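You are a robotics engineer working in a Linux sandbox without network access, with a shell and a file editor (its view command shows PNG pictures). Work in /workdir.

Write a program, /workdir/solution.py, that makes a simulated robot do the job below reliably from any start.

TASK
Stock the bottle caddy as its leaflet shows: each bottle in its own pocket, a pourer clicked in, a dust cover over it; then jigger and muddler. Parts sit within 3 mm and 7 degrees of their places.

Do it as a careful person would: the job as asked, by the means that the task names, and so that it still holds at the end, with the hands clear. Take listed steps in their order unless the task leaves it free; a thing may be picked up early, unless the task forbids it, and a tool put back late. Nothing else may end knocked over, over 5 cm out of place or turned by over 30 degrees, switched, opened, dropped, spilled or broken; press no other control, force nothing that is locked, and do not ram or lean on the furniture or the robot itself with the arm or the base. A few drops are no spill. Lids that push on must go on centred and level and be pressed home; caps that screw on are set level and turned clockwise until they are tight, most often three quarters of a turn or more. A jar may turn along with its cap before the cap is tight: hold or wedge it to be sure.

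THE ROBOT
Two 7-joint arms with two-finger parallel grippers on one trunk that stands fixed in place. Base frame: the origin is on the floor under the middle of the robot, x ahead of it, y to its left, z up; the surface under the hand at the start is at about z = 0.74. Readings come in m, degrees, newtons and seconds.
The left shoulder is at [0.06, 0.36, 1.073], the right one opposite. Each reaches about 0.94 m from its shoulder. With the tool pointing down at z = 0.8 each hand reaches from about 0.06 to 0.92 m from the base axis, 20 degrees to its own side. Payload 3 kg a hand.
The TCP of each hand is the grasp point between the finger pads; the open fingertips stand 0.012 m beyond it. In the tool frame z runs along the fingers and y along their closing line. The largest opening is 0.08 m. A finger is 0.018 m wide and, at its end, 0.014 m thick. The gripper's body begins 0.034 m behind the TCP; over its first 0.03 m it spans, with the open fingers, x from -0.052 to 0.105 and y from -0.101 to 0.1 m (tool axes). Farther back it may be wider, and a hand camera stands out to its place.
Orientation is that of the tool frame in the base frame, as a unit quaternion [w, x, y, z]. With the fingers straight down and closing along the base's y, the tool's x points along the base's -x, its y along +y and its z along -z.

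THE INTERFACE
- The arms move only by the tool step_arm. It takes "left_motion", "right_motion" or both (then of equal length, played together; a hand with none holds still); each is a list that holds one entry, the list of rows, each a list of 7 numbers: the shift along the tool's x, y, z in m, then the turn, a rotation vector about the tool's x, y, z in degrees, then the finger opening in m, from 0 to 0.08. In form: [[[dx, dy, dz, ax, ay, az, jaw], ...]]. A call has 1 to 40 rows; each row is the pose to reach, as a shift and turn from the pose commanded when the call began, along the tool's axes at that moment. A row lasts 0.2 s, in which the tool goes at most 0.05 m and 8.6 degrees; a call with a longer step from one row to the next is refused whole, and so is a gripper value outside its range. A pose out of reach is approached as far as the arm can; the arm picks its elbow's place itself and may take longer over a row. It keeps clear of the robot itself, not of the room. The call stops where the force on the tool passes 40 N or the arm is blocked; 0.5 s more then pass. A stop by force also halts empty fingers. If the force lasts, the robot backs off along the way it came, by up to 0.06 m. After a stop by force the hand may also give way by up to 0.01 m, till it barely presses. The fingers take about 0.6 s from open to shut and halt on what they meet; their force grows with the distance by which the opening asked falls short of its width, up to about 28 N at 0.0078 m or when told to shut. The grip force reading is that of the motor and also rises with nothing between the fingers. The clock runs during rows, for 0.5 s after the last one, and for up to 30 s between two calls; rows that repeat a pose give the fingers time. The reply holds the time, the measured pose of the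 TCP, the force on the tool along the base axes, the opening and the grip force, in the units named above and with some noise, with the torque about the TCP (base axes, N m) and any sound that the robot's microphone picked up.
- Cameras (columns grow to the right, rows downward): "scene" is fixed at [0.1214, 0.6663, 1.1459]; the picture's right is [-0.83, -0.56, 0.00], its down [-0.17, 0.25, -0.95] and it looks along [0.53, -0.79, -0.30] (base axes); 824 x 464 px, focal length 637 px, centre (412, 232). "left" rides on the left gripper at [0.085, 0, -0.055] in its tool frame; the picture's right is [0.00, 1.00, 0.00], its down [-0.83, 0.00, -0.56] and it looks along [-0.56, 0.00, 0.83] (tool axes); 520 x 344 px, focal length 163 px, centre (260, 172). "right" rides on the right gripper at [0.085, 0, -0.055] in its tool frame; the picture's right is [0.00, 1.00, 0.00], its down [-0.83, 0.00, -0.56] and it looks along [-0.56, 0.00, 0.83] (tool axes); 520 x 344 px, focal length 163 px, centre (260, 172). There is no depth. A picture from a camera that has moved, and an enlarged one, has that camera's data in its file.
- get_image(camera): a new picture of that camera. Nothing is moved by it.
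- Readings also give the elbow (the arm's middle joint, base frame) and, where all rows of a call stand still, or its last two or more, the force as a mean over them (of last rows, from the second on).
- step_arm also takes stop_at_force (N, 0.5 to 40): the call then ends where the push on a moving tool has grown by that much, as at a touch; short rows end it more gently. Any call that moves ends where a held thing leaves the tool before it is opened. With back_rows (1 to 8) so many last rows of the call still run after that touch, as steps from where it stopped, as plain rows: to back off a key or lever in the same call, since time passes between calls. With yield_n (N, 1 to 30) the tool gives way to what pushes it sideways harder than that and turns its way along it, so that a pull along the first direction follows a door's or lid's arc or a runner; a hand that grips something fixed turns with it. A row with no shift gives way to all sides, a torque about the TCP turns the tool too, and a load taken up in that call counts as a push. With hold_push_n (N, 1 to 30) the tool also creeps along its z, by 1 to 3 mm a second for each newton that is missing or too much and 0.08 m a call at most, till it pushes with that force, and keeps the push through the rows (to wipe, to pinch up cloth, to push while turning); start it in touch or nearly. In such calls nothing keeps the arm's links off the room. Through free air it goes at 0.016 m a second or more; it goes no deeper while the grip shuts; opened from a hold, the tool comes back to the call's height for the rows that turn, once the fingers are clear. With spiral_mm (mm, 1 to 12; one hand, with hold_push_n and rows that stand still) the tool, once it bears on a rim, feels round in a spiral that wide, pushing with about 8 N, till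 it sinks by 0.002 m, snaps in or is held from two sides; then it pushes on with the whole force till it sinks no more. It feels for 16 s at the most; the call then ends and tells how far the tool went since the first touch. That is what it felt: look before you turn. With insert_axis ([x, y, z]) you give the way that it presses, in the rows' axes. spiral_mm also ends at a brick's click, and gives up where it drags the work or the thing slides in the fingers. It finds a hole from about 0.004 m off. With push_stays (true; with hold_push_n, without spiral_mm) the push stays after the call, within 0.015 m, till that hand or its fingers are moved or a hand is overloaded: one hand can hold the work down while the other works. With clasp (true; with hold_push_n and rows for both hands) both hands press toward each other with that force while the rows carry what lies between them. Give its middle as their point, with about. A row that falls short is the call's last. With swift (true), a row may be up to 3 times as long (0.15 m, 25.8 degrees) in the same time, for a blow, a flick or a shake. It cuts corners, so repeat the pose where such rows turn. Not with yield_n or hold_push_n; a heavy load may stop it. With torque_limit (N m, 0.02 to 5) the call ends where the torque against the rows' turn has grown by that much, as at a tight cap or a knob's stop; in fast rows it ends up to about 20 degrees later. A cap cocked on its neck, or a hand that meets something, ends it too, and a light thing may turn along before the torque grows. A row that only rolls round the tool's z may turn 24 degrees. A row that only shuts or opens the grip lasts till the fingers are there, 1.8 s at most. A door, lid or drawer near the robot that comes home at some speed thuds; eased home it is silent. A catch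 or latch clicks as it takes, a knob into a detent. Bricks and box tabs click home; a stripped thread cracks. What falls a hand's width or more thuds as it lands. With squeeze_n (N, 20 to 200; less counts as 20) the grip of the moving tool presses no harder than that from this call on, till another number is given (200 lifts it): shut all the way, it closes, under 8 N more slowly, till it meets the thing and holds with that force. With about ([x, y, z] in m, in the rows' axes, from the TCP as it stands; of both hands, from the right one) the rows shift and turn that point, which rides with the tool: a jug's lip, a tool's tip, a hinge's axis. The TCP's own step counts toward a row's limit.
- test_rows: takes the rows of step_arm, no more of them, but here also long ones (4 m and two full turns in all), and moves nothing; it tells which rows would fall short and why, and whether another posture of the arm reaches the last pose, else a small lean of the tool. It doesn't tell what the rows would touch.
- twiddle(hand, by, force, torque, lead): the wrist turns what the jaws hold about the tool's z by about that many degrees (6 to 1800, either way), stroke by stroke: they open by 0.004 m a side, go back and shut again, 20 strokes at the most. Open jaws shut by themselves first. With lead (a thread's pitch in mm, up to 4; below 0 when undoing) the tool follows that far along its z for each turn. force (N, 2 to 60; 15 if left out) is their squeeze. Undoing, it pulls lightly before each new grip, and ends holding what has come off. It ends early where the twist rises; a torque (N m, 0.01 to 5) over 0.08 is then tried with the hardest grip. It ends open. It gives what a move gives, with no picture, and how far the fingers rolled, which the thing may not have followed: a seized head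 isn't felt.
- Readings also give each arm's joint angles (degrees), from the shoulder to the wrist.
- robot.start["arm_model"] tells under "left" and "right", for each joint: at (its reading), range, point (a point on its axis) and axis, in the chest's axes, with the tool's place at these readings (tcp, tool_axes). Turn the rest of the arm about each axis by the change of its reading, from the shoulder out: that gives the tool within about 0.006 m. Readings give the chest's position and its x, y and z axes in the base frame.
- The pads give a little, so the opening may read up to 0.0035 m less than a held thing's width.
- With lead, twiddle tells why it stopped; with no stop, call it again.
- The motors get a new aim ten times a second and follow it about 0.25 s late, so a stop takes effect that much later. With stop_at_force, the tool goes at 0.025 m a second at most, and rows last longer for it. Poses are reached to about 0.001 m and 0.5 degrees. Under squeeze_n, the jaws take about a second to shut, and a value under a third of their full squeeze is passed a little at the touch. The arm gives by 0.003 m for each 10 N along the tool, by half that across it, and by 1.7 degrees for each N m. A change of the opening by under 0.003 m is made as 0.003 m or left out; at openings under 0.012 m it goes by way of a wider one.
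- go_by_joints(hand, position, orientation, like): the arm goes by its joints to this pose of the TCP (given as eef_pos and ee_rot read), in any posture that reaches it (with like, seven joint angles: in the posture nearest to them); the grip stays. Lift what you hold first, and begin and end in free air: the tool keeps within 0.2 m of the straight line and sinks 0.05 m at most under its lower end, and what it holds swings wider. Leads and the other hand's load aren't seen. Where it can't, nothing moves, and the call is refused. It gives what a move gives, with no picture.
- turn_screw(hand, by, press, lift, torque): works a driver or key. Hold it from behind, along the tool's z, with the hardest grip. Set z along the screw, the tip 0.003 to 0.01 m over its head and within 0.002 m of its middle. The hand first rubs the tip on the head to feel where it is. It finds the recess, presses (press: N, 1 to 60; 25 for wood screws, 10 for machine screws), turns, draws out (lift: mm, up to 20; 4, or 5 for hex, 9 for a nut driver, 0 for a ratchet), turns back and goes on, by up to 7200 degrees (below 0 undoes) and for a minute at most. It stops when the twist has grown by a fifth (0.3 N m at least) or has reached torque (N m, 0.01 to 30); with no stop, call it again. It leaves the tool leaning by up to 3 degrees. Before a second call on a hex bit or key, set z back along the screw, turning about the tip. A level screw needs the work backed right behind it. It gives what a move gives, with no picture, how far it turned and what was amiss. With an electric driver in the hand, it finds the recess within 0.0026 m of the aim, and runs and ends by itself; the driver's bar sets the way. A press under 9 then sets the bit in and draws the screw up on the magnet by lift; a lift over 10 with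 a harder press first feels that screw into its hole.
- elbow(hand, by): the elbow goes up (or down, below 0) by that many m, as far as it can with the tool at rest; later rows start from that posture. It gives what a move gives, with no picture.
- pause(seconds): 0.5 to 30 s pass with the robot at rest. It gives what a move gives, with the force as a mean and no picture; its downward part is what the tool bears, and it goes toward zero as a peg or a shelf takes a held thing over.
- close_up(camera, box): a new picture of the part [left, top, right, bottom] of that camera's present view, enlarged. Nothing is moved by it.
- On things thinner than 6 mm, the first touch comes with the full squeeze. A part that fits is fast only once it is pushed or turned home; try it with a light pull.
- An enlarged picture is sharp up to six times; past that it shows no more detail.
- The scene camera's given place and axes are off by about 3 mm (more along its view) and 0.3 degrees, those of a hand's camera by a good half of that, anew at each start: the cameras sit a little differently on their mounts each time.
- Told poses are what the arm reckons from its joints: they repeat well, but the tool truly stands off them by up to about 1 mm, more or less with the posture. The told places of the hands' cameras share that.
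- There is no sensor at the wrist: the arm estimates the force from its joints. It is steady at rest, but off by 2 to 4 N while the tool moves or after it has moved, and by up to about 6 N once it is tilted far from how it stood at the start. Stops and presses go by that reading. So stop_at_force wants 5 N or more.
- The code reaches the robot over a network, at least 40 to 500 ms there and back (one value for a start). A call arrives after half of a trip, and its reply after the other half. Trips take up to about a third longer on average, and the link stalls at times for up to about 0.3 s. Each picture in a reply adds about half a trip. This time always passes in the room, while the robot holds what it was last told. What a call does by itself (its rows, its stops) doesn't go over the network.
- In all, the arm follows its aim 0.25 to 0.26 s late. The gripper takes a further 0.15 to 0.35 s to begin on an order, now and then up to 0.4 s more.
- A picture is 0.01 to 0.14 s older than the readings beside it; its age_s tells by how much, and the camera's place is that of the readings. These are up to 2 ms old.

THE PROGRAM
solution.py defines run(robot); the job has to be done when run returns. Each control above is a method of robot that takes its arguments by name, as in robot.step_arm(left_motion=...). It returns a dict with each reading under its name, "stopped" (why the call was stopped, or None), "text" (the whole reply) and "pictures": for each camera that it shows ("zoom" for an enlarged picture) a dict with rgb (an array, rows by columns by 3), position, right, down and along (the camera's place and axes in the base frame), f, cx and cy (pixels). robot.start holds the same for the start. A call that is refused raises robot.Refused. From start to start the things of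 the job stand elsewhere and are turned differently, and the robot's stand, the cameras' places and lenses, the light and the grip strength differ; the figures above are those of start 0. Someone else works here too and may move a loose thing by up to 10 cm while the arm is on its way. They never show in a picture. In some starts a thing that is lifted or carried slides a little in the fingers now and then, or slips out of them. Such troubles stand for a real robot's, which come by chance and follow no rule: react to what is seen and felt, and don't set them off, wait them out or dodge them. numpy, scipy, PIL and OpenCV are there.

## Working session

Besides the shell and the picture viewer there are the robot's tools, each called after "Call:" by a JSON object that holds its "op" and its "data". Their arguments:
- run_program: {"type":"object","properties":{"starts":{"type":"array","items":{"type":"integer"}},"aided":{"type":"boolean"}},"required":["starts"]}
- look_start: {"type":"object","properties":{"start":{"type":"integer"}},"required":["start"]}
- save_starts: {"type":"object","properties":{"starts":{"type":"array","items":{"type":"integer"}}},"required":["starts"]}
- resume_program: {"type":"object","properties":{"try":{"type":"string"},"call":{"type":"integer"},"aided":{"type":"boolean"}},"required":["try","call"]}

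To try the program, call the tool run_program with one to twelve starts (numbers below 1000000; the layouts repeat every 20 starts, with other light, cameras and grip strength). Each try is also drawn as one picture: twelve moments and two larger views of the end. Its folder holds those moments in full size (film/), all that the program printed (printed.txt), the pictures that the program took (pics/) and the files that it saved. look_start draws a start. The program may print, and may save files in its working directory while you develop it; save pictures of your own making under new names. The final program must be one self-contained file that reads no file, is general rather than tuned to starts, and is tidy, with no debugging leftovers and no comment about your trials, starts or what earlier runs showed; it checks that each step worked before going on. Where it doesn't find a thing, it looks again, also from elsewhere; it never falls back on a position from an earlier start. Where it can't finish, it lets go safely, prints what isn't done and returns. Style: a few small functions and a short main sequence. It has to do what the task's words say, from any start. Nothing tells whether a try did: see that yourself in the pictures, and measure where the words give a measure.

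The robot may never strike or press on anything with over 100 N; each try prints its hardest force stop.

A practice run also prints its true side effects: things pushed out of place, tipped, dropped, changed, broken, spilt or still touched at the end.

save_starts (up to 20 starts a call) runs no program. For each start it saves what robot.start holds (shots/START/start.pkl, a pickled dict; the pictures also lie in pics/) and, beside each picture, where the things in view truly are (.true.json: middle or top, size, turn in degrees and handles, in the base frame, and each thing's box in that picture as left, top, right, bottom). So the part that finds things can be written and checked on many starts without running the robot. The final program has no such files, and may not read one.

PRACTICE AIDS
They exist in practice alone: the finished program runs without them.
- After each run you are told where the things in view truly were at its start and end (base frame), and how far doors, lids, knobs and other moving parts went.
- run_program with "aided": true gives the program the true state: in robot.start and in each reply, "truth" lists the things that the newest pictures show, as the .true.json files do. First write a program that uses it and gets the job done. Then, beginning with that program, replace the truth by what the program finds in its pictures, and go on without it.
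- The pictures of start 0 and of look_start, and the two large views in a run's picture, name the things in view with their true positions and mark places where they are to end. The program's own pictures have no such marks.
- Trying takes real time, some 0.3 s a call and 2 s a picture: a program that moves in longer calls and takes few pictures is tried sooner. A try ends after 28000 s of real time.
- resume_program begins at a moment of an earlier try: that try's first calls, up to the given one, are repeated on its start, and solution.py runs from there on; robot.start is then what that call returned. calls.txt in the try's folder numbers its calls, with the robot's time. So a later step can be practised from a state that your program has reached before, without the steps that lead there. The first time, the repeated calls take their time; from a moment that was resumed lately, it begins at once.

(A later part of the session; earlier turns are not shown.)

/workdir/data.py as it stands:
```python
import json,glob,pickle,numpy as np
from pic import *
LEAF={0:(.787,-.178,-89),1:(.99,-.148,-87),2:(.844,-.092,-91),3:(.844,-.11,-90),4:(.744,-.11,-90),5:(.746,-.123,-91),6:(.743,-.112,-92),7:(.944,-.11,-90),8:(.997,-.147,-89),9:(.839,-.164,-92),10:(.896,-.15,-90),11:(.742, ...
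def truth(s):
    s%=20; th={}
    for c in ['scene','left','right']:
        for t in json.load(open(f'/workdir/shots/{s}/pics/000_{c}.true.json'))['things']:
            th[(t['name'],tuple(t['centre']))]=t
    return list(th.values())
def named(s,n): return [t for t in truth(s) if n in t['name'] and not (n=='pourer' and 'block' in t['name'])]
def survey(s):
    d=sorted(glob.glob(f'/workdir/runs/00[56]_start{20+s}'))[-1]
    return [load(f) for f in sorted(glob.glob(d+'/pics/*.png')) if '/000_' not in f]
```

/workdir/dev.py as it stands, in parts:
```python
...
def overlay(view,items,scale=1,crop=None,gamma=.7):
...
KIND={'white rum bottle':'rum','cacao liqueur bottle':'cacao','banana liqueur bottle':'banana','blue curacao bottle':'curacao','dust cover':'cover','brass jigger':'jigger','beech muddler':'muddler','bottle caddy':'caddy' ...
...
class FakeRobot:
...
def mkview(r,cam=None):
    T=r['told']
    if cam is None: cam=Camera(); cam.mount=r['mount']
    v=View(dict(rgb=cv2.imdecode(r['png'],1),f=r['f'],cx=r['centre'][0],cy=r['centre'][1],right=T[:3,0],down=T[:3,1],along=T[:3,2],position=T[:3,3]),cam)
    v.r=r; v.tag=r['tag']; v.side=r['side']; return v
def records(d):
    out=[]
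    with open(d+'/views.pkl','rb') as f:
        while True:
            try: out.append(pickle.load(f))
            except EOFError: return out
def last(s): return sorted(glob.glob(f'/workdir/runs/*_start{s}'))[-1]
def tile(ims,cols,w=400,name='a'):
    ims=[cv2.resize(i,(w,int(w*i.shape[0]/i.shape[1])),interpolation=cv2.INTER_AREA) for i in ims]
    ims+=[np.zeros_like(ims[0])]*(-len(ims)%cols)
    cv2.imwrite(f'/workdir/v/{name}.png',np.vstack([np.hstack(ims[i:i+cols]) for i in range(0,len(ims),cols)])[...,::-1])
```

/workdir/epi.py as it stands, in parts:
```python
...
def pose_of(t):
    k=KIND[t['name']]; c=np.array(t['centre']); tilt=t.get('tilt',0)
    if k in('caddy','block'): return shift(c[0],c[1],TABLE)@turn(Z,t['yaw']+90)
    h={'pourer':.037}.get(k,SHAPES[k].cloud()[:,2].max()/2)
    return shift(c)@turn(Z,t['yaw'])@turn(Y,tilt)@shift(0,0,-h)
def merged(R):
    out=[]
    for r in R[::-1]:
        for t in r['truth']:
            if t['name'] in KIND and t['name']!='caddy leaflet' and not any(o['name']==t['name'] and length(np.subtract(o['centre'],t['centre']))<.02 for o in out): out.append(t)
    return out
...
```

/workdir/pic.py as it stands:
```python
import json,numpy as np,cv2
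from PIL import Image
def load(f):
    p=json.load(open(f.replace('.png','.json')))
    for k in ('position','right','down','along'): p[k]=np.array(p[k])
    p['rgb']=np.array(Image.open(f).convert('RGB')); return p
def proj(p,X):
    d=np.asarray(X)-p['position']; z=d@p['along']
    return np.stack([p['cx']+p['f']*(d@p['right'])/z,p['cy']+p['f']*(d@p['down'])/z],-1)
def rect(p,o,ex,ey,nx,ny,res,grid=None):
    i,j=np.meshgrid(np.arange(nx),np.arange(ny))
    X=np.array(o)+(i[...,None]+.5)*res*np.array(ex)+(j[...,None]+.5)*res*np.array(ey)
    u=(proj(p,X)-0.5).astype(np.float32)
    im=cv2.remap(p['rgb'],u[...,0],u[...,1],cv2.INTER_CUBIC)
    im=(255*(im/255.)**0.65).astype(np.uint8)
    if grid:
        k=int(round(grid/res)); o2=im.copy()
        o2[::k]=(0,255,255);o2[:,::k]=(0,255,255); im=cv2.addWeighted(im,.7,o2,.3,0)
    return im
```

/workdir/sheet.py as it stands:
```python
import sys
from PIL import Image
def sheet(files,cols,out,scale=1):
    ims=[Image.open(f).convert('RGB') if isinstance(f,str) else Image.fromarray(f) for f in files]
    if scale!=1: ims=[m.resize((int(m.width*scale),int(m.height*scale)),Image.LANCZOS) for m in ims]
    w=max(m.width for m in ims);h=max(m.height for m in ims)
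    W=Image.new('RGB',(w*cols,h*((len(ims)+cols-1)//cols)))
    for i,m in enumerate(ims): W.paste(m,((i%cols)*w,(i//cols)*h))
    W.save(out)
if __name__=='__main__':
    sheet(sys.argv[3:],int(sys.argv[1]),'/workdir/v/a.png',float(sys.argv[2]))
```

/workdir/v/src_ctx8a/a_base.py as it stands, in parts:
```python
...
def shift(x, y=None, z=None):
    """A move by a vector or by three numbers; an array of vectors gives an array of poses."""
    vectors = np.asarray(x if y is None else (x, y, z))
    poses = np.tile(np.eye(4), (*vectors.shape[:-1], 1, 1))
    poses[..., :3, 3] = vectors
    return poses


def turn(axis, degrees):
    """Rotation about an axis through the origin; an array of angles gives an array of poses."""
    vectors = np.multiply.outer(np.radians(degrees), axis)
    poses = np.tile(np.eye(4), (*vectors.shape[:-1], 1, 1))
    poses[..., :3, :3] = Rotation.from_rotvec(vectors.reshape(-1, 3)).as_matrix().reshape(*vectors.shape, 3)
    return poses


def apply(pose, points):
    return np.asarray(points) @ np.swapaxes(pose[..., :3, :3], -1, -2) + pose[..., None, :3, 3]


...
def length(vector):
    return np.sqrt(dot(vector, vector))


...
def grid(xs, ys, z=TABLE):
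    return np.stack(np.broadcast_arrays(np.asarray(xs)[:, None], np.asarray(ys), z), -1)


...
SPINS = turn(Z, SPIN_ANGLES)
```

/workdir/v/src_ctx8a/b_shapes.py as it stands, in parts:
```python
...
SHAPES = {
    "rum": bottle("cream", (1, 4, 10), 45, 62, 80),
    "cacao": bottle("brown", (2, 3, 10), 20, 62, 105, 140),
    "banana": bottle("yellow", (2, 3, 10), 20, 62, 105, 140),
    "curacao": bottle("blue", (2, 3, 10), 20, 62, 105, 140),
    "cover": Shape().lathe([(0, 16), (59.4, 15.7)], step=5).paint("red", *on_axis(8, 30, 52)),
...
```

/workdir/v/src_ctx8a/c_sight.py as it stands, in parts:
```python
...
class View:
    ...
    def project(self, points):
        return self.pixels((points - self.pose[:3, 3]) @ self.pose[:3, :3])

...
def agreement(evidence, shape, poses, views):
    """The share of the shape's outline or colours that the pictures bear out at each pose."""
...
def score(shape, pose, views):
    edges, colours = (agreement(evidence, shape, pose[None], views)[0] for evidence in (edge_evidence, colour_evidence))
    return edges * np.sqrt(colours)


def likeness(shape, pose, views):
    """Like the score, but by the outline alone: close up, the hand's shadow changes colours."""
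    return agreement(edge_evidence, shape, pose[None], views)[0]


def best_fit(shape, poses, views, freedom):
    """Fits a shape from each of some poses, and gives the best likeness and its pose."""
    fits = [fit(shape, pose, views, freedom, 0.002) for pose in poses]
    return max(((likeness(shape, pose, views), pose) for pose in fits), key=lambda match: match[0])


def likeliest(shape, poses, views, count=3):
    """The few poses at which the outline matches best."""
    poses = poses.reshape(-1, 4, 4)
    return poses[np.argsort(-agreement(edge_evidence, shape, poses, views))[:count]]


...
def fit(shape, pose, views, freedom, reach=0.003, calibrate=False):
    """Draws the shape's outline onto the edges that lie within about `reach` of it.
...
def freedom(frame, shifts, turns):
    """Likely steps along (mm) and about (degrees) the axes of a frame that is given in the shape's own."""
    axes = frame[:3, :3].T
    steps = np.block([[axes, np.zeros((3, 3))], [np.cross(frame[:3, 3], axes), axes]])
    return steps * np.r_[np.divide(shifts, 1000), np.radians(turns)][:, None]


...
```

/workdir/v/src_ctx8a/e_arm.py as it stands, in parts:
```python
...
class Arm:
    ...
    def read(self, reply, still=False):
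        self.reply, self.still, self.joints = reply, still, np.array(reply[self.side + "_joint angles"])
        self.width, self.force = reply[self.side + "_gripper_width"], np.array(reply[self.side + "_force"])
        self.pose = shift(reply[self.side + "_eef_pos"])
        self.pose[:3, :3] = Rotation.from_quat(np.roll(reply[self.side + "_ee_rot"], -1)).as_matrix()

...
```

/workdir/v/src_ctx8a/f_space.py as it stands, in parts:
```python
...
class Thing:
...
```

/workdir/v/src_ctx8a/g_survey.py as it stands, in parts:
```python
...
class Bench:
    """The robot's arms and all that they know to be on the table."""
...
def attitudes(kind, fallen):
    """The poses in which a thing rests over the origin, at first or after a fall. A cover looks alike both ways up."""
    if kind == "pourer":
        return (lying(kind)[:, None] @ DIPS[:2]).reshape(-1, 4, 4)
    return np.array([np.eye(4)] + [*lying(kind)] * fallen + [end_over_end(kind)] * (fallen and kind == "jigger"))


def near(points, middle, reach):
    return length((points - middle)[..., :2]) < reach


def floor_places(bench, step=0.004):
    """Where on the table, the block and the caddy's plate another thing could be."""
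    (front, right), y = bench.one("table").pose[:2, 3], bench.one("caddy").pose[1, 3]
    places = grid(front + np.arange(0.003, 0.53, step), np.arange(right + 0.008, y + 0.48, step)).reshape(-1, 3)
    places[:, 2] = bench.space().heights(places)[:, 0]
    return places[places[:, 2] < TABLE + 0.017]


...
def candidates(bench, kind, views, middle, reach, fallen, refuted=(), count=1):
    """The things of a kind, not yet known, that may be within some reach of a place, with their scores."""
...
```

```bash
cd /workdir && head -45 runs/029_start195/log.txt | cut -c1-160; cat t38.py; cat epi.py; cat t43.py
```

```text
  see caddy 0.24 [ 0.55  -0.123] MB 182
  see leaflet 0.36 [ 0.646 -0.106] MB 182
  see other leaflet 0.41 [0.643 0.607] MB 182
  see table 0.33 [ 0.302 -0.523] MB 182
  see table 0.45 [ 0.301 -0.528] MB 310
  see block 0.32 [ 0.544 -0.362] MB 345
  see cover 0.45 0.43 0.4 0.39 MB 345
  see banana 0.38 MB 345
  see curacao 0.32 MB 345
  see cacao 0.32 MB 345
  see jigger 0.36 MB 345
  see muddler 0.24 MB 345
  see pourer 0.21 0.18 0.17 0.08 MB 537
  see rum 0.26 MB 537
  inspect 80 pourer [ 0.621 -0.029  0.766]
  see pourer 0.04 MB 537
    spot 0.04 e[190.3 215.8 13.0] tilt118.7/90 yaw102/53
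  refuted pourer
  see pourer 0.07 MB 537
  inspect 90 pourer [ 0.62  -0.11   0.767]
  see pourer 0.08 MB 537
    spot 0.08 e[188.0 135.1 12.9] tilt122.4/90 yaw91/53
    spot 0.04 e[-4.0 230.0 18.2] tilt78.5/90 yaw-179/0
  refuted pourer
  see pourer 0.06 MB 537
  inspect 97 pourer [ 0.632 -0.39   0.751]
  see pourer 0.04 MB 537
    spot 0.04 e[-30.4 -29.9 -1.6] tilt105.7/90 yaw17/0
  refuted pourer
  see pourer 0.06 MB 537
  see pourer 0.08 MB 537
  inspect 121 pourer [ 0.485 -0.412  0.762]
  see pourer 0.03 MB 537
    spot 0.03 e[-31.3 -18.6 -1.1] tilt98.4/90 yaw-15/-109
  refuted pourer
  see pourer 0.07 MB 537
  inspect 132 pourer [ 0.52  -0.432  0.751]
  see pourer 0.07 MB 537
    spot 0.03 e[-10.1 -47.8 -11.0] tilt100.1/90 yaw88/-109
    spot 0.05 e[17.6 -30.5 -0.0] tilt93.6/90 yaw171/-109
  refuted pourer
  see pourer 0.07 MB 537
  inspect 143 pourer [ 0.498 -0.368  0.762]
  see pourer 0.05 MB 537
    spot 0.10 e[-32.9 7.0 0.0] tilt99.2/90 yaw-97/-109
exec(open('dev.py').read())
R=records(last(int(sys.argv[1]))); idx=eval(sys.argv[2])
ims=[]
for i in idx:
    v=mkview(R[i]); im=v.rgb.copy(); cv2.putText(im,'%d n%d %s'%(i,R[i]['n'],R[i]['side'][0]),(5,20),0,.7,(255,0,255),2); ims.append(im)
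print(len(R),[(i,R[i]['n']) for i in idx],ims[0].shape)
tile(ims,int(sys.argv[3]),1500//int(sys.argv[3]))
"""survey episodes with truth: python3 epi.py -> v/epi/*.pkl"""
exec(open('/workdir/dev.py').read())
import os
def pose_of(t):
    k=KIND[t['name']]; c=np.array(t['centre']); tilt=t.get('tilt',0)
    if k in('caddy','block'): return shift(c[0],c[1],TABLE)@turn(Z,t['yaw']+90)
    h={'pourer':.037}.get(k,SHAPES[k].cloud()[:,2].max()/2)
    return shift(c)@turn(Z,t['yaw'])@turn(Y,tilt)@shift(0,0,-h)
def merged(R):
    out=[]
    for r in R[::-1]:
        for t in r['truth']:
            if t['name'] in KIND and t['name']!='caddy leaflet' and not any(o['name']==t['name'] and length(np.subtract(o['centre'],t['centre']))<.02 for o in out): out.append(t)
    return out
def episode(f):
    s,R,T=pickle.load(open(f,'rb')); b=Bench(FakeRobot(s))
    b.things=[Thing(k,P) for k,P in pickle.load(open(f'v/things{s%20}.pkl','rb')) if k in('table','leaflet','other leaflet')]
    for t in T:
        k=KIND[t['name']]; b.things.append(Thing('spout' if k=='pourer' and t['centre'][2]>.85 else k,pose_of(t)))
    mounts={r['side']:r['mount'] for r in R}
    V=[mkview({**r,'mount':mounts[r['side']]}) for r in R]
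    return s,b,V,T
if __name__=='__main__':
    os.makedirs('v/epi',exist_ok=True)
    for d in sorted(glob.glob('runs/02[1238]_start*')+glob.glob('runs/029_start*')):
        if not os.path.exists(d+'/views.pkl'): continue
        R=records(d); s=int(d.split('start')[-1]); k=0
        for tag,g in itertools.groupby(enumerate(R),lambda r:r[1]['tag']):
            g=list(g)
            if tag in('table','other leaflet') and len(g)>12 and g[0][1].get('truth'):
                later={r['side']:r['mount'] for r in R}
                G=[{**r,'mount':later.get(r['side'],r['mount'])} for _,r in g]; T=merged(G)
                P=[t for t in T if t['name']=='pourer' and .745<t['centre'][2]<.85]
                if P and k<4: pickle.dump((s,G,T),open(f'v/epi/{s}_{k}.pkl','wb')); print(s,k,len(G),[t['tilt'] for t in P],end='; ')
                k+=1
"""afresh stock search on episodes"""
import sys; ARG=sys.argv[1:]; __name__='x'; exec(open('epi.py').read())
for f in sorted(glob.glob('v/epi/*.pkl'))[int(ARG[0])::2]:
    s,b,V,T=episode(f)
    if not b.all('caddy'): continue
    c=b.one('caddy').pose[:3,3]; true=[]
    for t in b.things:
        if t.kind=='spout' or t.kind in STOCK and t.pose[2,3]>.753 and abs(t.pose[:2,3]-c[:2])[0]<.07 and abs(t.pose[1,3]-c[1])<.14 and t.kind!='pourer': t.stocked=True
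    true=b.loose(); b.things=[t for t in b.things if t not in true]; b.calibrated=not f.endswith('_0.pkl'); out=[]; t0=time.time()
    def note(kind,m):
        for v,p in m:
            out.append((kind,v))
    for k in STOCK:
        n=sum(t.kind==k for t in true)
        if not n: continue
        STOCK[k],old=STOCK[k]-missing(b,k)+n,STOCK[k]
        out.clear(); n0=len(b.things); find_stock(b,k,V,lambda p:p[:,0]>0); STOCK[k]=old
        row=[]
        for (kk,v),t in zip(out,b.things[n0:]):
            mid=lambda t:apply(t.pose,[(0,0,.037 if k=='pourer' else t.shape.cloud()[:,2].max()/2)])[0]
            o=min((o for o in true if o.kind==k),key=lambda o:length(mid(o)-mid(t))); e=length(mid(o)-mid(t))*1000; da=angle(t.pose[:3,2],Z)-angle(o.pose[:3,2],Z)
            if k=='pourer' or v<.17 or e>4: row.append('%.2f'%v+('!e%.0f'%e if e>4 else '')+('t%.0f'%da if abs(da)>7 else ''))
        if row or len(b.things)-n0<n: print(f[6:-4] if k=='pourer' else '',k[:4],*row,'MISS'*(len(b.things)-n0<n),end='; ')
    print('%.0fs'%(time.time()-t0),flush=True)
```

```bash
cd /workdir && for r in 023 028 029; do echo run $r; grep -h -A6 "STOCK pourer" runs/${r}_start*/log.txt | grep " load " | sed -E 's/.*tilt([0-9.]+)\/([0-9]+).*/\2/' | tr '\n' ' '; echo; grep -h "lower" runs/${r}_start*/log.txt | awk '$2>7' | wc -l; done; cat dev.py
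```

```text
run 023
0 2 1 3 1 1 1 1 2 1 1 1 2 2 0 0 1 1 2 2 2 1 1 0 0 0 1 
2
run 028
3 0 1 0 1 4 2 1 0 1 1 3 1 3 4 4 0 3 2 1 0 18 21 1 11 14 1 
25
run 029
6 4 5 42 5 4 1 4 5 4 5 4 7 5 1 0 5 11 4 0 0 4 4 4 1 1 0 0 5 4 
11
import glob,sys,time
for f in sorted(glob.glob('/workdir/src/[a-y]_*.py')): exec(compile(open(f).read(),f,'exec'))
from data import truth,named,survey,LEAF
from pic import load
from sheet import sheet
np.set_printoptions(precision=4,suppress=True,linewidth=200)
def overlay(view,items,scale=1,crop=None,gamma=.7):
    im=(255*(view.rgb/255.)**gamma).astype(np.uint8)
    im=cv2.resize(im,None,fx=scale,fy=scale,interpolation=cv2.INTER_CUBIC)
    allp=[]
    for shape,pose in items:
        _,px,n,w=[a[0] for a in view.outline(shape,pose[None])]
        for p,nn,ww in zip(px,n,w):
            if ww>0:
                t=nn[::-1]*(1,-1)*min(ww*.2,2)
                a,b=((p-t)*scale-.5)*16,((p+t)*scale-.5)*16
                cv2.line(im,tuple(a.astype(int)),tuple(b.astype(int)),(0,255,0),1,cv2.LINE_AA,4); allp.append(p*scale)
    if crop:
        if not allp: return np.zeros((crop,crop,3),np.uint8)
        allp=np.array(allp); c=(allp.min(0)+allp.max(0))/2
        im=cv2.getRectSubPix(im,(crop,crop),tuple(map(float,c)))
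    return im
KIND={'white rum bottle':'rum','cacao liqueur bottle':'cacao','banana liqueur bottle':'banana','blue curacao bottle':'curacao','dust cover':'cover','brass jigger':'jigger','beech muddler':'muddler','bottle caddy':'caddy','pourer drying block':'block','pourer':'pourer','caddy leaflet':'leaflet'}
def true_things(s):
    out=[]
    for t in truth(s):
        k=KIND.get(t['name'])
        if not k: continue
        c=np.array(t['centre'])
        if k in('caddy','block'): P=shift(c[0],c[1],TABLE)@turn(Z,t['yaw']+90)
        elif k=='pourer' or k=='leaflet': P=shift(c)
        else: P=shift(c[0],c[1],TABLE+(.01 if k=='muddler' else 0))
        out.append((k,P))
    return out
def views_of(s):
    cams={'L':Camera(),'R':Camera()}
    return [View(p,cams[h]) for p,h in zip(survey(s),'LRRRLLR')]
import pickle
def load_views(d,cams=None,own=False):
    cams=cams or {'left':Camera(),'right':Camera()}; out=[]
    with open(d+'/views.pkl','rb') as f:
        while True:
            try: r=pickle.load(f)
            except EOFError: break
            T=r['told'].copy(); T[:3,3]=apply(r['eef'],[(.085,0,-.055)])[0]
            cam=cams[r['side']]
            if own: cam=Camera(); cam.mount=r['mount']; cam.grey=r.get('grey')
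            v=View(dict(rgb=cv2.imdecode(r['png'],1),f=r['f'],cx=r['centre'][0],cy=r['centre'][1],right=T[:3,0],down=T[:3,1],along=T[:3,2],position=T[:3,3]),cam)
            v.r=r; v.tag=r['tag']; v.side=r['side']; out.append(v)
    return out
def lying_at(x,y,z,yaw): return shift(x,y,z)@turn(Z,yaw)@turn(Y,90)
class FakeRobot:
    def __init__(self,s): self.start=pickle.load(open(f'/workdir/shots/{s%20}/start.pkl','rb'))
def load_run(d):
    s=int(d.split('start')[-1]); b=Bench(FakeRobot(s))
    th,mounts=pickle.load(open(d+'/bench.pkl','rb'))
    b.things=[Thing(k,P) for k,P in th]
    V=[]
    with open(d+'/views.pkl','rb') as f:
        while True:
            try: r=pickle.load(f)
            except EOFError: break
            V.append(mkview(r,{a.side:a.camera for a in b.arms}[r['side']]))
    for a in b.arms: a.camera.mount=mounts[a.side]
    return s,b,V
def mkview(r,cam=None):
    T=r['told']
    if cam is None: cam=Camera(); cam.mount=r['mount']
    v=View(dict(rgb=cv2.imdecode(r['png'],1),f=r['f'],cx=r['centre'][0],cy=r['centre'][1],right=T[:3,0],down=T[:3,1],along=T[:3,2],position=T[:3,3]),cam)
    v.r=r; v.tag=r['tag']; v.side=r['side']; return v
def records(d):
    out=[]
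    with open(d+'/views.pkl','rb') as f:
        while True:
            try: out.append(pickle.load(f))
            except EOFError: return out
def last(s): return sorted(glob.glob(f'/workdir/runs/*_start{s}'))[-1]
def tile(ims,cols,w=400,name='a'):
    ims=[cv2.resize(i,(w,int(w*i.shape[0]/i.shape[1])),interpolation=cv2.INTER_AREA) for i in ims]
    ims+=[np.zeros_like(ims[0])]*(-len(ims)%cols)
    cv2.imwrite(f'/workdir/v/{name}.png',np.vstack([np.hstack(ims[i:i+cols]) for i in range(0,len(ims),cols)])[...,::-1])
```

```bash
cd /workdir && cat > t45.py <<'E'
"""collect close pairs of views of lying pourers -> v/pairs.pkl"""
exec(open('dev.py').read())
out=[]
for d in sorted(glob.glob('runs/02[389]_start*')):
    R=records(d); seen=0
    for a,b in zip(R,R[1:]):
        dz=b['eef'][:3,3]-a['eef'][:3,3]
        if a['side']!=b['side'] or a['load'] or b['load'] or length(dz[:2])>.003 or abs(abs(dz[2])-.06)>.004 or not b['truth']: continue
        v=mkview(b); P=[t for t in b['truth'] if t['name']=='pourer' and .745<t['centre'][2]<.8]
        P=[(length(v.project(np.array([t['centre']]))[0][0]-np.divide(v.size,2)),t) for t in P]
        P=[p for p in P if p[0]<45]
        if not P: continue
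        t=min(P,key=lambda p:p[0])[1]; V=[mkview(a),v]; c=np.array(t['centre'])
        poses=shift(c[0],c[1],c[2]-.0125)@attitudes('pourer',False)
        poses=(shift(grid([-.002,0,.002],[-.002,0,.002],0).reshape(-1,1,3))@poses).reshape(-1,4,4)
        val,pose=best_fit(SHAPES['pourer'],likeliest(SHAPES['pourer'],poses,V,4),V,freedom(shift(0,0,.037),(1,1,1),(3,3,0)))
        for r in (a,b): r['truth']=None
        out.append((d[5:],a,b,t,pose,val)); a['truth']=b['truth']=[]
    print(d,len(out),flush=True)
pickle.dump(out,open('v/pairs.pkl','wb'))
print([(o[3]['tilt'],round(o[5],2)) for o in out])
E
export OMP_NUM_THREADS=1 OPENBLAS_NUM_THREADS=1; time python3 t45.py | tail -3
```

```text
runs/029_start193 48
runs/029_start195 53
[(90, np.float64(0.17)), (90, np.float64(0.24)), (90, np.float64(0.22)), (90, np.float64(0.19)), (90, np.float64(0.24)), (90, np.float64(0.1)), (90, np.float64(0.28)), (90, np.float64(0.29)), (90, np.float64(0.23)), (90, np.float64(0.26)), (90, np.float64(0.2)), (90, np.float64(0.18)), (90, np.float64(0.19)), (90, np.float64(0.28)), (90, np.float64(0.14)), (90, np.float64(0.23)), (90, np.float64(0.22)), (90, np.float64(0.25)), (90, np.float64(0.2)), (90, np.float64(0.2)), (90, np.float64(0.2)), (90, np.float64(0.26)), (90, np.float64(0.31)), (90, np.float64(0.29)), (90, np.float64(0.21)), (90, np.float64(0.23)), (90, np.float64(0.24)), (90, np.float64(0.23)), (90, np.float64(0.18)), (90, np.float64(0.24)), (90, np.float64(0.18)), (90, np.float64(0.32)), (90, np.float64(0.19)), (90, np.float64(0.25)), (90, np.float64(0.24)), (106, np.float64(0.23)), (90, np.float64(0.25)), (90, np.float64(0.34)), (90, np.float64(0.29)), (90, np.float64(0.26)), (90, np.float64(0.23)), (90, np.float64(0.27)), (90, np.float64(0.29)), (90, np.float64(0.23)), (90,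 np.float64(0.22)), (106, np.float64(0.29)), (90, np.float64(0.28)), (90, np.float64(0.21)), (90, np.float64(0.27)), (90, np.float64(0.23)), (90, np.float64(0.22)), (90, np.float64(0.18)), (90, np.float64(0.25))]
real	0m13.488s
user	0m8.997s
sys	0m1.506s
```

```bash
cd /workdir && cat > t46.py <<'E'
"""t46 start x y z [max] : crops of recorded views round a point"""
exec(open('dev.py').read())
R=records(last(int(sys.argv[1]))); c=np.array([float(x) for x in sys.argv[2:5]]); ims=[]
lo,hi=(int(x) for x in sys.argv[5:7])
for i,r in enumerate(R):
    if not lo<=r['n']<=hi: continue
    v=mkview(r); px,ins=v.project(c[None])
    if not ins[0]: continue
    s=v.f/length(c-v.pose[:3,3])*.075
    if s<25: continue
    im=cv2.getRectSubPix(v.rgb,(int(2*s),int(2*s)),tuple(map(float,px[0]))); im=cv2.resize(im,(240,240),interpolation=cv2.INTER_CUBIC)
    cv2.putText(im,'%d n%d %s'%(i,r['n'],r['side'][0]),(3,14),0,.5,(255,0,255),1); cv2.circle(im,(120,120),3,(0,255,0),1); ims.append(im)
print(len(ims)); tile(ims[:24],6,240)
E
python3 t46.py 195 .654 -.349 .752 0 200
```

```text
12
```

View /workdir/v/a.png

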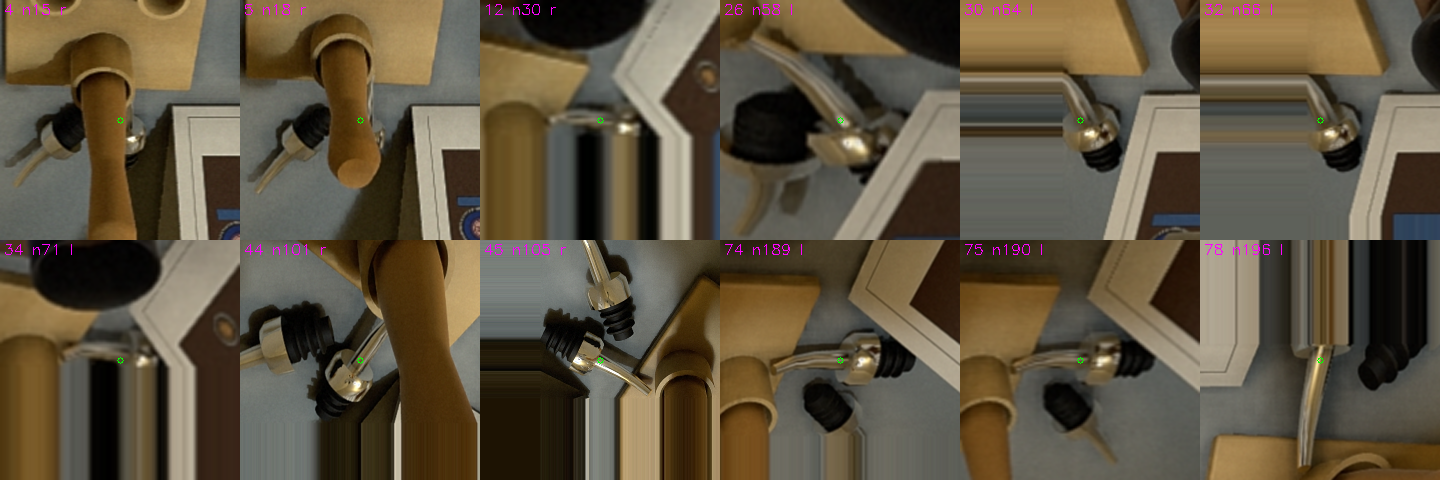

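```bash
cd /workdir && sed -n 46,75p runs/029_start195/log.txt | cut -c1-120; cat > t47.py <<'E'
import sys; __name__='x'; exec(open('epi.py').read())
R=records(last(195)); T=merged([r for r in R if r['n']<200])
b=Bench(FakeRobot(195))
b.things=[Thing(k,P) for k,P in pickle.load(open(f'v/things15.pkl','rb')) if k in('table','leaflet','other leaflet')]
for t in T:
    if t['name']!='pourer': b.things.append(Thing(KIND[t['name']],pose_of(t)))
c=np.array([.654,-.349,.752])
print([(i,r['n'],r['side'][0],r['tag']) for i,r in enumerate(R) if 150<r['n']<215])
P=floor_places(b); q=P[near(P,c,.008)]; print(q)
def note(k,m,*a): print(k,m)
for idx in (range(72,80),range(0,36),[44,45]):
    V=[mkview(R[i]) for i in idx]
    candidates(b,'pourer',V,c,.14,False,(),3)
    poses=(shift(grid(c[0]+np.arange(-.004,.005,.002),c[1]+np.arange(-.004,.005,.002)).reshape(-1,1,3))@attitudes('pourer',False)).reshape(-1,4,4)
    val,pose=best_fit(SHAPES['pourer'],likeliest(SHAPES['pourer'],poses,V,4),V,freedom(shift(0,0,.037),(1,1,1),(3,3,0)))
    print('true',val,[ (agreement(edge_evidence,SHAPES['pourer'],pose[None],[v]).round(2),agreement(colour_evidence,SHAPES['pourer'],pose[None],[v]).round(2)) for v in V if v.project(c[None])[1][0]],score(SHAPES['pourer'],pose,V),apply(pose,[(0,0,.037)]))
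E
python3 t47.py
```

```text
  refuted pourer
  see pourer 0.06 MB 537
  inspect 151 pourer [ 0.304 -0.331  0.752]
  see pourer 0.07 MB 537
    spot 0.08 e[-124.1 -84.2 -2.0] tilt110.5/90 yaw180/53
    spot 0.09 e[-124.2 -45.8 -2.0] tilt110.2/90 yaw-180/53
  refuted pourer
  see pourer 0.2 MB 537
#169 t302 SHIFT>0.48,0.09 pourer [ 0.494 -0.2  ] right cost9.7 w29 tilt29
    spot 0.08 e[82.9 23.8 14.9] tilt104.2/90 yaw101/53
  see pourer 0.12 MB 537
  inspect 197 pourer [ 0.581 -0.205  0.768]
  see pourer 0.03 MB 537
    spot 0.03 e[-70.1 133.8 17.4] tilt84.2/90 yaw-159/0
  refuted pourer
  see pourer 0.12 MB 537
  inspect 204 pourer [ 0.475 -0.192  0.767]
  see pourer 0.05 MB 537
    spot 0.04 e[50.5 44.2 13.6] tilt121.5/90 yaw10/53
  refuted pourer
  see pourer 0.11 MB 537
  inspect 210 pourer [ 0.528 -0.185  0.767]
  see pourer 0.06 MB 537
    spot 0.05 e[93.2 52.8 14.2] tilt109.4/90 yaw-147/53
  refuted pourer
  see pourer 0.08 MB 537
  inspect 216 pourer [ 0.556 -0.172  0.769]
  see pourer 0.04 MB 537
    spot 0.05 e[114.7 74.1 14.1] tilt102.3/90 yaw81/53
  refuted pourer
[(59, 151, 'r', 'pourer'), (60, 154, 'r', 'pourer'), (61, 157, 'r', 'pourer'), (62, 160, 'r', 'spot'), (63, 161, 'r', 'spot'), (64, 162, 'r', 'spot'), (65, 163, 'r', 'spot'), (66, 166, 'r', 'spot'), (67, 167, 'r', 'spot'), (68, 168, 'r', 'spot'), (69, 169, 'r', 'spot'), (70, 177, 'r', 'lower'), (71, 180, 'r', 'lower'), (72, 187, 'l', 'spot'), (73, 188, 'l', 'spot'), (74, 189, 'l', 'spot'), (75, 190, 'l', 'spot'), (76, 194, 'l', 'spot'), (77, 195, 'l', 'spot'), (78, 196, 'l', 'spot'), (79, 197, 'l', 'spot'), (80, 200, 'l', 'pourer'), (81, 204, 'l', 'pourer'), (82, 207, 'l', 'pourer'), (83, 210, 'l', 'pourer'), (84, 213, 'l', 'pourer')]
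[[ 0.6468 -0.3486  0.74  ]
 [ 0.6508 -0.3526  0.74  ]
 [ 0.6508 -0.3486  0.74  ]
 [ 0.6508 -0.3446  0.74  ]
 [ 0.6548 -0.3566  0.74  ]
 [ 0.6548 -0.3526  0.74  ]
 [ 0.6548 -0.3486  0.74  ]
 [ 0.6548 -0.3446  0.74  ]
 [ 0.6588 -0.3526  0.74  ]
 [ 0.6588 -0.3486  0.74  ]
 [ 0.6588 -0.3446  0.74  ]]
pourer [(np.float64(0.2), array([ 0.648, -0.369,  0.754])), (np.float64(0.19), array([ 0.691, -0.349,  0.753])), (np.float64(0.16), array([ 0.513, -0.421,  0.762]))]
true 0.22301686509570973 [(array([0.21]), array([0.76])), (array([0.15]), array([0.6])), (array([0.26]), array([0.]))] 0.19414266155571097 [[ 0.6546 -0.3492  0.7519]]
pourer [(np.float64(0.12), array([ 0.512, -0.416,  0.763])), (np.float64(0.11), array([ 0.646, -0.37 ,  0.751])), (np.float64(0.06), array([ 0.687, -0.345,  0.752]))]
true 0.0966208946005171 [(array([-0.01]), array([0.2])), (array([0.01]), array([0.34])), (array([0.02]), array([0.2])), (array([0.02]), array([0.2])), (array([0.02]), array([0.25])), (array([0.06]), array([0.2])), (array([0.2]), array([0.6])), (array([0.21]), array([0.6])), (array([0.1]), array([0.2]))] 0.059242222106961374 [[ 0.6513 -0.3454  0.7521]]
pourer [(np.float64(0.18), array([ 0.691, -0.349,  0.755])), (np.float64(0.18), array([ 0.648, -0.37 ,  0.755])), (np.float64(0.07), array([ 0.657, -0.285,  0.777]))]
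true 0.20201268126894573 [(array([0.25]), array([0.67])), (array([0.15]), array([0.77]))] 0.1807400869037717 [[ 0.6541 -0.3487  0.7529]]
```

```bash
cd /workdir && cat > t48.py <<'E'
exec(open('dev.py').read())
D=pickle.load(open('v/pairs.pkl','rb')); rows=[]; ims=[]
for d,a,b,t,pose,val in D:
    V=[mkview(a),mkview(b)]; c=np.array(t['centre'])
    az=np.degrees(np.arctan2(pose[1,2],pose[0,2])); r=[]
    for tilt in (90,95,106):
        P=shift(c)@turn(Z,az)@turn(Y,tilt)@shift(0,0,-.037)
        F=freedom(shift(0,0,.03),(1,1,2),(4,0,0))
        fits=[fit(SHAPES['spout'],P@s,V,np.r_[freedom(inv(s)@shift(0,0,.03),(.7,2,2),(4,0,15))],.002) for s in SPINS[::3]]
        v,p=max(((likeness(SHAPES['spout'],p,V),p) for p in fits),key=lambda m:m[0])
        r+=[v,*(apply(p,[(0,0,.037)])[0]-c)*1000,np.degrees(np.arcsin(p[2,0]))]
        if tilt==90 and len(ims)<6 and v>.2 and len(rows)%5==0: ims.append(overlay(V[1] if V[1].pose[2,3]<V[0].pose[2,3] else V[0],[(SHAPES['spout'],p)],1.5,480))
    rows.append([t['tilt'],*r])
rows=np.array(rows); np.set_printoptions(precision=2)
print(rows[:,[0,1,6,11,4,9,5,10,15]]); print(rows[rows[:,0]==90].mean(0)); tile(ims,3,480)
E
python3 t48.py
```

```text
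[[ 90.     0.2    0.22   0.15   0.2    0.03  86.25  83.75  73.98]
 [ 90.     0.2    0.22   0.17   0.11  -0.02  86.76  83.62  73.91]
 [ 90.     0.2    0.21   0.17   0.3   -0.29 -86.85  83.21  73.49]
 [ 90.     0.21   0.23   0.16  -0.11  -0.3   84.28  83.5   73.89]
 [ 90.     0.23   0.24   0.2   -0.14  -0.37 -83.8  -84.85  74.02]
 [ 90.     0.09   0.09   0.08   0.1   -0.03  48.45  84.83  73.56]
 [ 90.     0.25   0.29   0.15   0.14   0.3   89.03  81.92  58.74]
 [ 90.     0.29   0.31   0.19   0.31   0.18  87.53  84.92  73.74]
 [ 90.     0.27   0.28   0.2   -0.09  -0.25  88.85  84.81  73.92]
 [ 90.     0.23   0.21   0.18   0.16  -0.27 -68.57 -65.33  73.27]
 [ 90.     0.3    0.3    0.18  -0.37  -0.41 -85.86 -84.04  74.49]
 [ 90.     0.29   0.27   0.18  -0.27  -0.29 -85.6  -84.2   70.42]
 [ 90.     0.28   0.25   0.19  -0.19  -0.21 -87.32 -84.52  70.19]
 [ 90.     0.26   0.28   0.16   0.61   0.61  88.6   84.9   73.25]
 [ 90.     0.25   0.26   0.18   0.45   0.21 -87.99 -84.8  -72.72]
 [ 90.     0.26   0.26   0.17   0.19   0.27 -86.42 -84.43  69.23]
 [ 90.     0.25   0.24   0.16  -0.42  -0.19 -89.   -84.99  74.  ]
 [ 90.     0.25   0.24   0.16   0.8    0.4   88.1   84.94  72.83]
 [ 90.     0.21   0.2    0.12   0.35  -0.3   85.79  63.11  73.71]
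 [ 90.     0.27   0.26   0.18  -0.     0.02  78.69  78.23  71.47]
 [ 90.     0.21   0.22   0.13   0.3   -0.53  84.6   81.7   32.25]
 [ 90.     0.25   0.23   0.18   0.19  -0.35 -86.43 -84.02  72.03]
 [ 90.     0.27   0.24   0.19   0.06  -0.35 -71.44 -80.42 -73.97]
 [ 90.     0.3    0.31   0.22  -0.04  -0.16  86.31  83.73  73.51]
 [ 90.     0.23   0.25   0.12   0.42  -0.14 -35.02 -77.35  28.7 ]
 [ 90.     0.23   0.24   0.16   0.23  -0.09 -83.15 -84.99  73.97]
 [ 90.     0.24   0.28   0.15   0.25  -0.35 -75.76  84.85  74.08]
 [ 90.     0.26   0.28   0.17   0.28   0.06  60.92  68.34  68.64]
 [ 90.     0.27   0.27   0.19   0.51   0.07 -63.96  59.33  59.62]
 [ 90.     0.27   0.29   0.2   -0.18  -0.13  24.44  23.41  44.34]
 [ 90.     0.27   0.29   0.2    0.15  -0.29  15.98  30.9   45.24]
 [ 90.     0.29   0.25   0.18  -0.     0.28  89.89  84.8   73.98]
 [ 90.     0.24   0.25   0.17  -0.12  -0.18 -66.01 -64.7   73.8 ]
 [ 90.     0.27   0.28   0.2    0.01  -0.09  61.22  64.91  66.84]
 [ 90.     0.3    0.28   0.2   -0.12   0.15 -80.12 -84.09  71.65]
 [106.     0.12   0.14   0.26   0.25   0.58 -51.8  -66.74  58.31]
 [ 90.     0.22   0.25   0.15   1.09   0.68 -76.43  55.36  72.56]
 [ 90.     0.31   0.23   0.15   0.06  -0.11  45.02 -42.31  43.46]
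 [ 90.     0.28   0.33   0.23   0.01  -0.1   89.78  84.85  73.84]
 [ 90.     0.23   0.28   0.18   0.27  -0.48 -61.65  84.81  73.95]
 [ 90.     0.28   0.28   0.16  -0.25  -0.13  85.71  84.04  73.84]
 [ 90.     0.28   0.22   0.13   0.56   0.17  89.77  84.09  62.92]
 [ 90.     0.29   0.23   0.14   0.21  -0.56  61.   -34.07  45.02]
 [ 90.     0.29   0.31   0.19   0.37   0.31  59.02  61.06  71.35]
 [ 90.     0.25   0.25   0.17   0.43   0.12 -88.04  84.23  73.7 ]
 [106.     0.21   0.22   0.29  -0.04   0.43 -75.76 -77.07  70.92]
 [ 90.     0.24   0.23   0.19   0.07  -0.2  -88.48 -84.53  73.99]
 [ 90.     0.22   0.22   0.18   0.31  -0.   -77.52 -77.66  65.93]
 [ 90.     0.29   0.29   0.18   0.27  -0.01  89.88  84.92  73.99]
 [ 90.     0.22   0.25   0.18   0.2   -0.15  69.36  71.85  73.4 ]
 [ 90.     0.31   0.3    0.22   0.15  -0.19 -67.67  64.24  62.46]
 [ 90.     0.21   0.19   0.08   0.46   0.15  84.28  83.72  73.44]
 [ 90.     0.26   0.26   0.18   0.07  -0.18 -85.65 -84.94  73.6 ]]
[90.    0.25 -0.42  0.28  0.16  2.76  0.25 -0.41  0.23 -0.07 18.64  0.17 -0.37 -0.03  0.05 62.19]
```

```bash
cd /workdir && python3 - <<'E'
exec(open('dev.py').read())
import collections,json
for s in range(20):
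    print(s,[(t.get('tilt'),round(t['centre'][2],3)) for t in truth(s) if t['name']=='pourer' and (t.get('tilt')!=90 or t['centre'][2]!=.752)],end='; ')
print()
C=collections.Counter()
for d in sorted(glob.glob('runs/02[1389]_start*')):
    if not os.path.exists(d+'/views.pkl') if 'os' in dir() else not glob.glob(d+'/views.pkl'): continue
    S=set()
    for r in records(d):
        if r['load']: continue
        for t in r['truth'] or []:
            if t['name']=='pourer' and .74<t['centre'][2]<.8: S.add((round(t['centre'][0],2),round(t['centre'][1],2),t['tilt'],t['centre'][2]))
    C.update((s[2],s[3]) for s in S)
print(sorted(C.items()))
E
```

```text
0 []; 1 []; 2 [(86, 0.753)]; 3 [(90, 0.762)]; 4 []; 5 [(90, 0.753)]; 6 []; 7 [(90, 0.753), (90, 0.753)]; 8 [(90, 0.762)]; 9 []; 10 []; 11 []; 12 [(106, 0.75)]; 13 [(83, 0.754), (106, 0.75)]; 14 [(90, 0.753)]; 15 [(90, 0.762)]; 16 [(90, 0.753)]; 17 [(90, 0.762)]; 18 []; 19 [(90, 0.753)]; Traceback (most recent call last):
  File "<stdin>", line 11, in <module>
KeyError: 'load'
```

```bash
cd /workdir && python3 - <<'E'
exec(open('dev.py').read())
import collections,json
C=collections.Counter()
for d in sorted(glob.glob('runs/02[389]_start*')):
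    S=set()
    for r in records(d):
        if r.get('load'): continue
        for t in r['truth'] or []:
            if t['name']=='pourer' and .74<t['centre'][2]<.8: S.add((round(t['centre'][0],2),round(t['centre'][1],2),t['tilt'],t['centre'][2]))
    C.update((s[2],s[3]) for s in S)
print(sorted(C.items()))
E
grep -n "tilt83\|/106\|/83\|/86" runs/029_start19[23]/log.txt | cut -c1-150
```

```text
[((77, 0.756), 1), ((83, 0.754), 2), ((88, 0.753), 1), ((90, 0.752), 81), ((90, 0.753), 61), ((90, 0.762), 4), ((90, 0.763), 2), ((97, 0.752), 1), ((103, 0.751), 1), ((106, 0.75), 4), ((107, 0.75), 1)]
runs/029_start192/log.txt:59:    spot 0.27 e[-0.3 -1.4 2.0] tilt108.4/106 yaw-104/138
runs/029_start192/log.txt:101:    spot 0.28 e[-1.6 0.2 0.5] tilt88.3/90 yaw-7/83
runs/029_start192/log.txt:103:    spot 0.31 e[-0.9 0.3 0.6] tilt94.4/90 yaw175/83
runs/029_start193/log.txt:17:    spot 0.24 e[0.7 -0.2 1.0] tilt107.3/106 yaw122/-28
runs/029_start193/log.txt:18:    spot 0.24 e[0.6 -0.2 1.1] tilt107.3/106 yaw122/-28
runs/029_start193/log.txt:58:    spot 0.35 e[-0.4 0.1 0.8] tilt81.7/83 yaw-9/-135
runs/029_start193/log.txt:72:    spot 0.28 e[-0.4 0.8 0.0] tilt106.4/106 yaw121/-28
runs/029_start193/log.txt:93:    spot 0.23 e[-0.9 -0.8 1.6] tilt83.4/90 yaw46/136
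```

```bash
cd /workdir && grep -n -E "mud|see block|see table|trouble" runs/029_start181/log.txt | head -60 | cut -c1-130; sed -n 14,36p runs/029_start181/log.txt | cut -c1-130
```

```text
4:  see table 0.41 [ 0.549 -0.577] MB 182
5:  see table 0.37 [ 0.55  -0.576] MB 305
6:  see block 0.35 [ 0.791 -0.436] MB 352
12:  see muddler 0.08 MB 352
15:  inspect 82 muddler [ 0.883 -0.435  0.808]
16:  see muddler 0.06 MB 544
19:  refuted muddler
24:  see muddler 0.07 MB 544
26:  inspect 103 muddler [ 0.984 -0.375  0.808]
27:  see muddler 0.1 MB 544
81:trouble 331 Trouble('the pourer hangs askew')
88:  see block 0.35 [ 0.791 -0.436] MB 544
94:    again 0.08 muddler e[112.8 80.7 -64.4] tilt92.6/0
95:  inspect 400 muddler [ 0.964 -0.354  0.753]
96:  see muddler 0.09 MB 544
99:  refuted muddler
105:  see muddler 0.11 MB 544
106:  inspect 415 muddler [ 0.914 -0.364  0.808]
107:  see muddler 0.06 MB 544
109:  refuted muddler
110:  see muddler 0.13 MB 544
111:  inspect 423 muddler [ 0.933 -0.362  0.808]
112:  see muddler 0.06 MB 544
114:  refuted muddler
115:  see muddler 0.17 MB 544
116:  inspect 431 muddler [ 0.711 -0.453  0.762]
117:  see muddler 0.1 MB 544
120:  refuted muddler
121:  see muddler 0.15 MB 544
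122:  inspect 441 muddler [ 0.793 -0.229  0.767]
123:  see muddler 0.06 MB 544
125:  refuted muddler
133:trouble 474 Trouble('the pourer hangs askew')
138:  see muddler 0.07 MB 544
140:  inspect 501 muddler [ 0.611 -0.388  0.808]
141:  see muddler 0.03 MB 544
143:  refuted muddler
144:  see muddler 0.07 MB 544
145:  inspect 508 muddler [ 0.768 -0.392  0.818]
146:  see muddler 0.07 MB 544
149:  refuted muddler
150:  see muddler 0.15 MB 544
151:  inspect 515 muddler [ 0.794 -0.23   0.766]
152:  see muddler 0.09 MB 544
155:  refuted muddler
156:  see muddler 0.12 MB 544
157:  inspect 522 muddler [ 0.798 -0.301  0.769]
158:  see muddler 0.09 MB 544
161:  refuted muddler
165:  see block 0.35 [ 0.791 -0.436] MB 544
171:  see muddler 0.2 MB 544
189:#671 t1260 SHIFT>0.77,0.12 muddler [ 0.851 -0.434] right cost3.8 w22 tilt30
192:  MOVED 688 beech muddler [0.769 0.123 0.808] by 564 tilt 0
210:trouble 758 Trouble('the pourer hangs askew')
213:trouble 762 Trouble('the right arm was stopped on its way: stopped (right hand): the held thing left the tool; the commanded p
221:  see block 0.38 [ 0.791 -0.435] MB 544
376:trouble 1237 Lost('the pourer is gone')
380:  see block 0.35 [ 0.791 -0.435] MB 544
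503:#1588 t2993 SHIFT>0.71,0.12 muddler [0.771 0.123] left cost3.0 w22 tilt0
506:  MOVED 1606 beech muddler [0.71  0.124 0.808] by 59 tilt 0
  see rum 0.23 MB 544
  inspect 82 muddler [ 0.883 -0.435  0.808]
  see muddler 0.06 MB 544
    spot 0.08 e[36.7 9.9 -9.5] tilt0.0/0
    spot 0.10 e[33.2 -20.0 -64.9] tilt89.1/0
  refuted muddler
  inspect 94 pourer [ 0.865 -0.473  0.761]
  see pourer 0.05 MB 544
    spot 0.07 e[-5.4 42.8 7.7] tilt114.2/90 yaw-100/85
  refuted pourer
  see muddler 0.07 MB 544
  see pourer 0.1 MB 544
  inspect 103 muddler [ 0.984 -0.375  0.808]
  see muddler 0.1 MB 544
    spot 0.12 e[131.6 68.4 -9.5] tilt0.0/0
    spot 0.35 e[112.8 80.7 -64.4] tilt92.6/0
  inspect 110 pourer [ 0.938 -0.408  0.752]
  see pourer 0.09 MB 544
    spot 0.23 e[-0.9 -0.3 -1.9] tilt95.2/90 yaw-158/-158
    spot 0.23 e[-0.9 -0.3 -1.9] tilt95.2/90 yaw-157/-158
#117 t210 STOCK banana [0.597 0.129] right cost0.4 w25 tilt15
    spot 0.38 e[0.8 -0.3 0.0] tilt0.0/0
    closed 25.0/25
```

```bash
cd /workdir && python3 t46.py 181 .851 -.435 .817 0 112
```

```text
6
```

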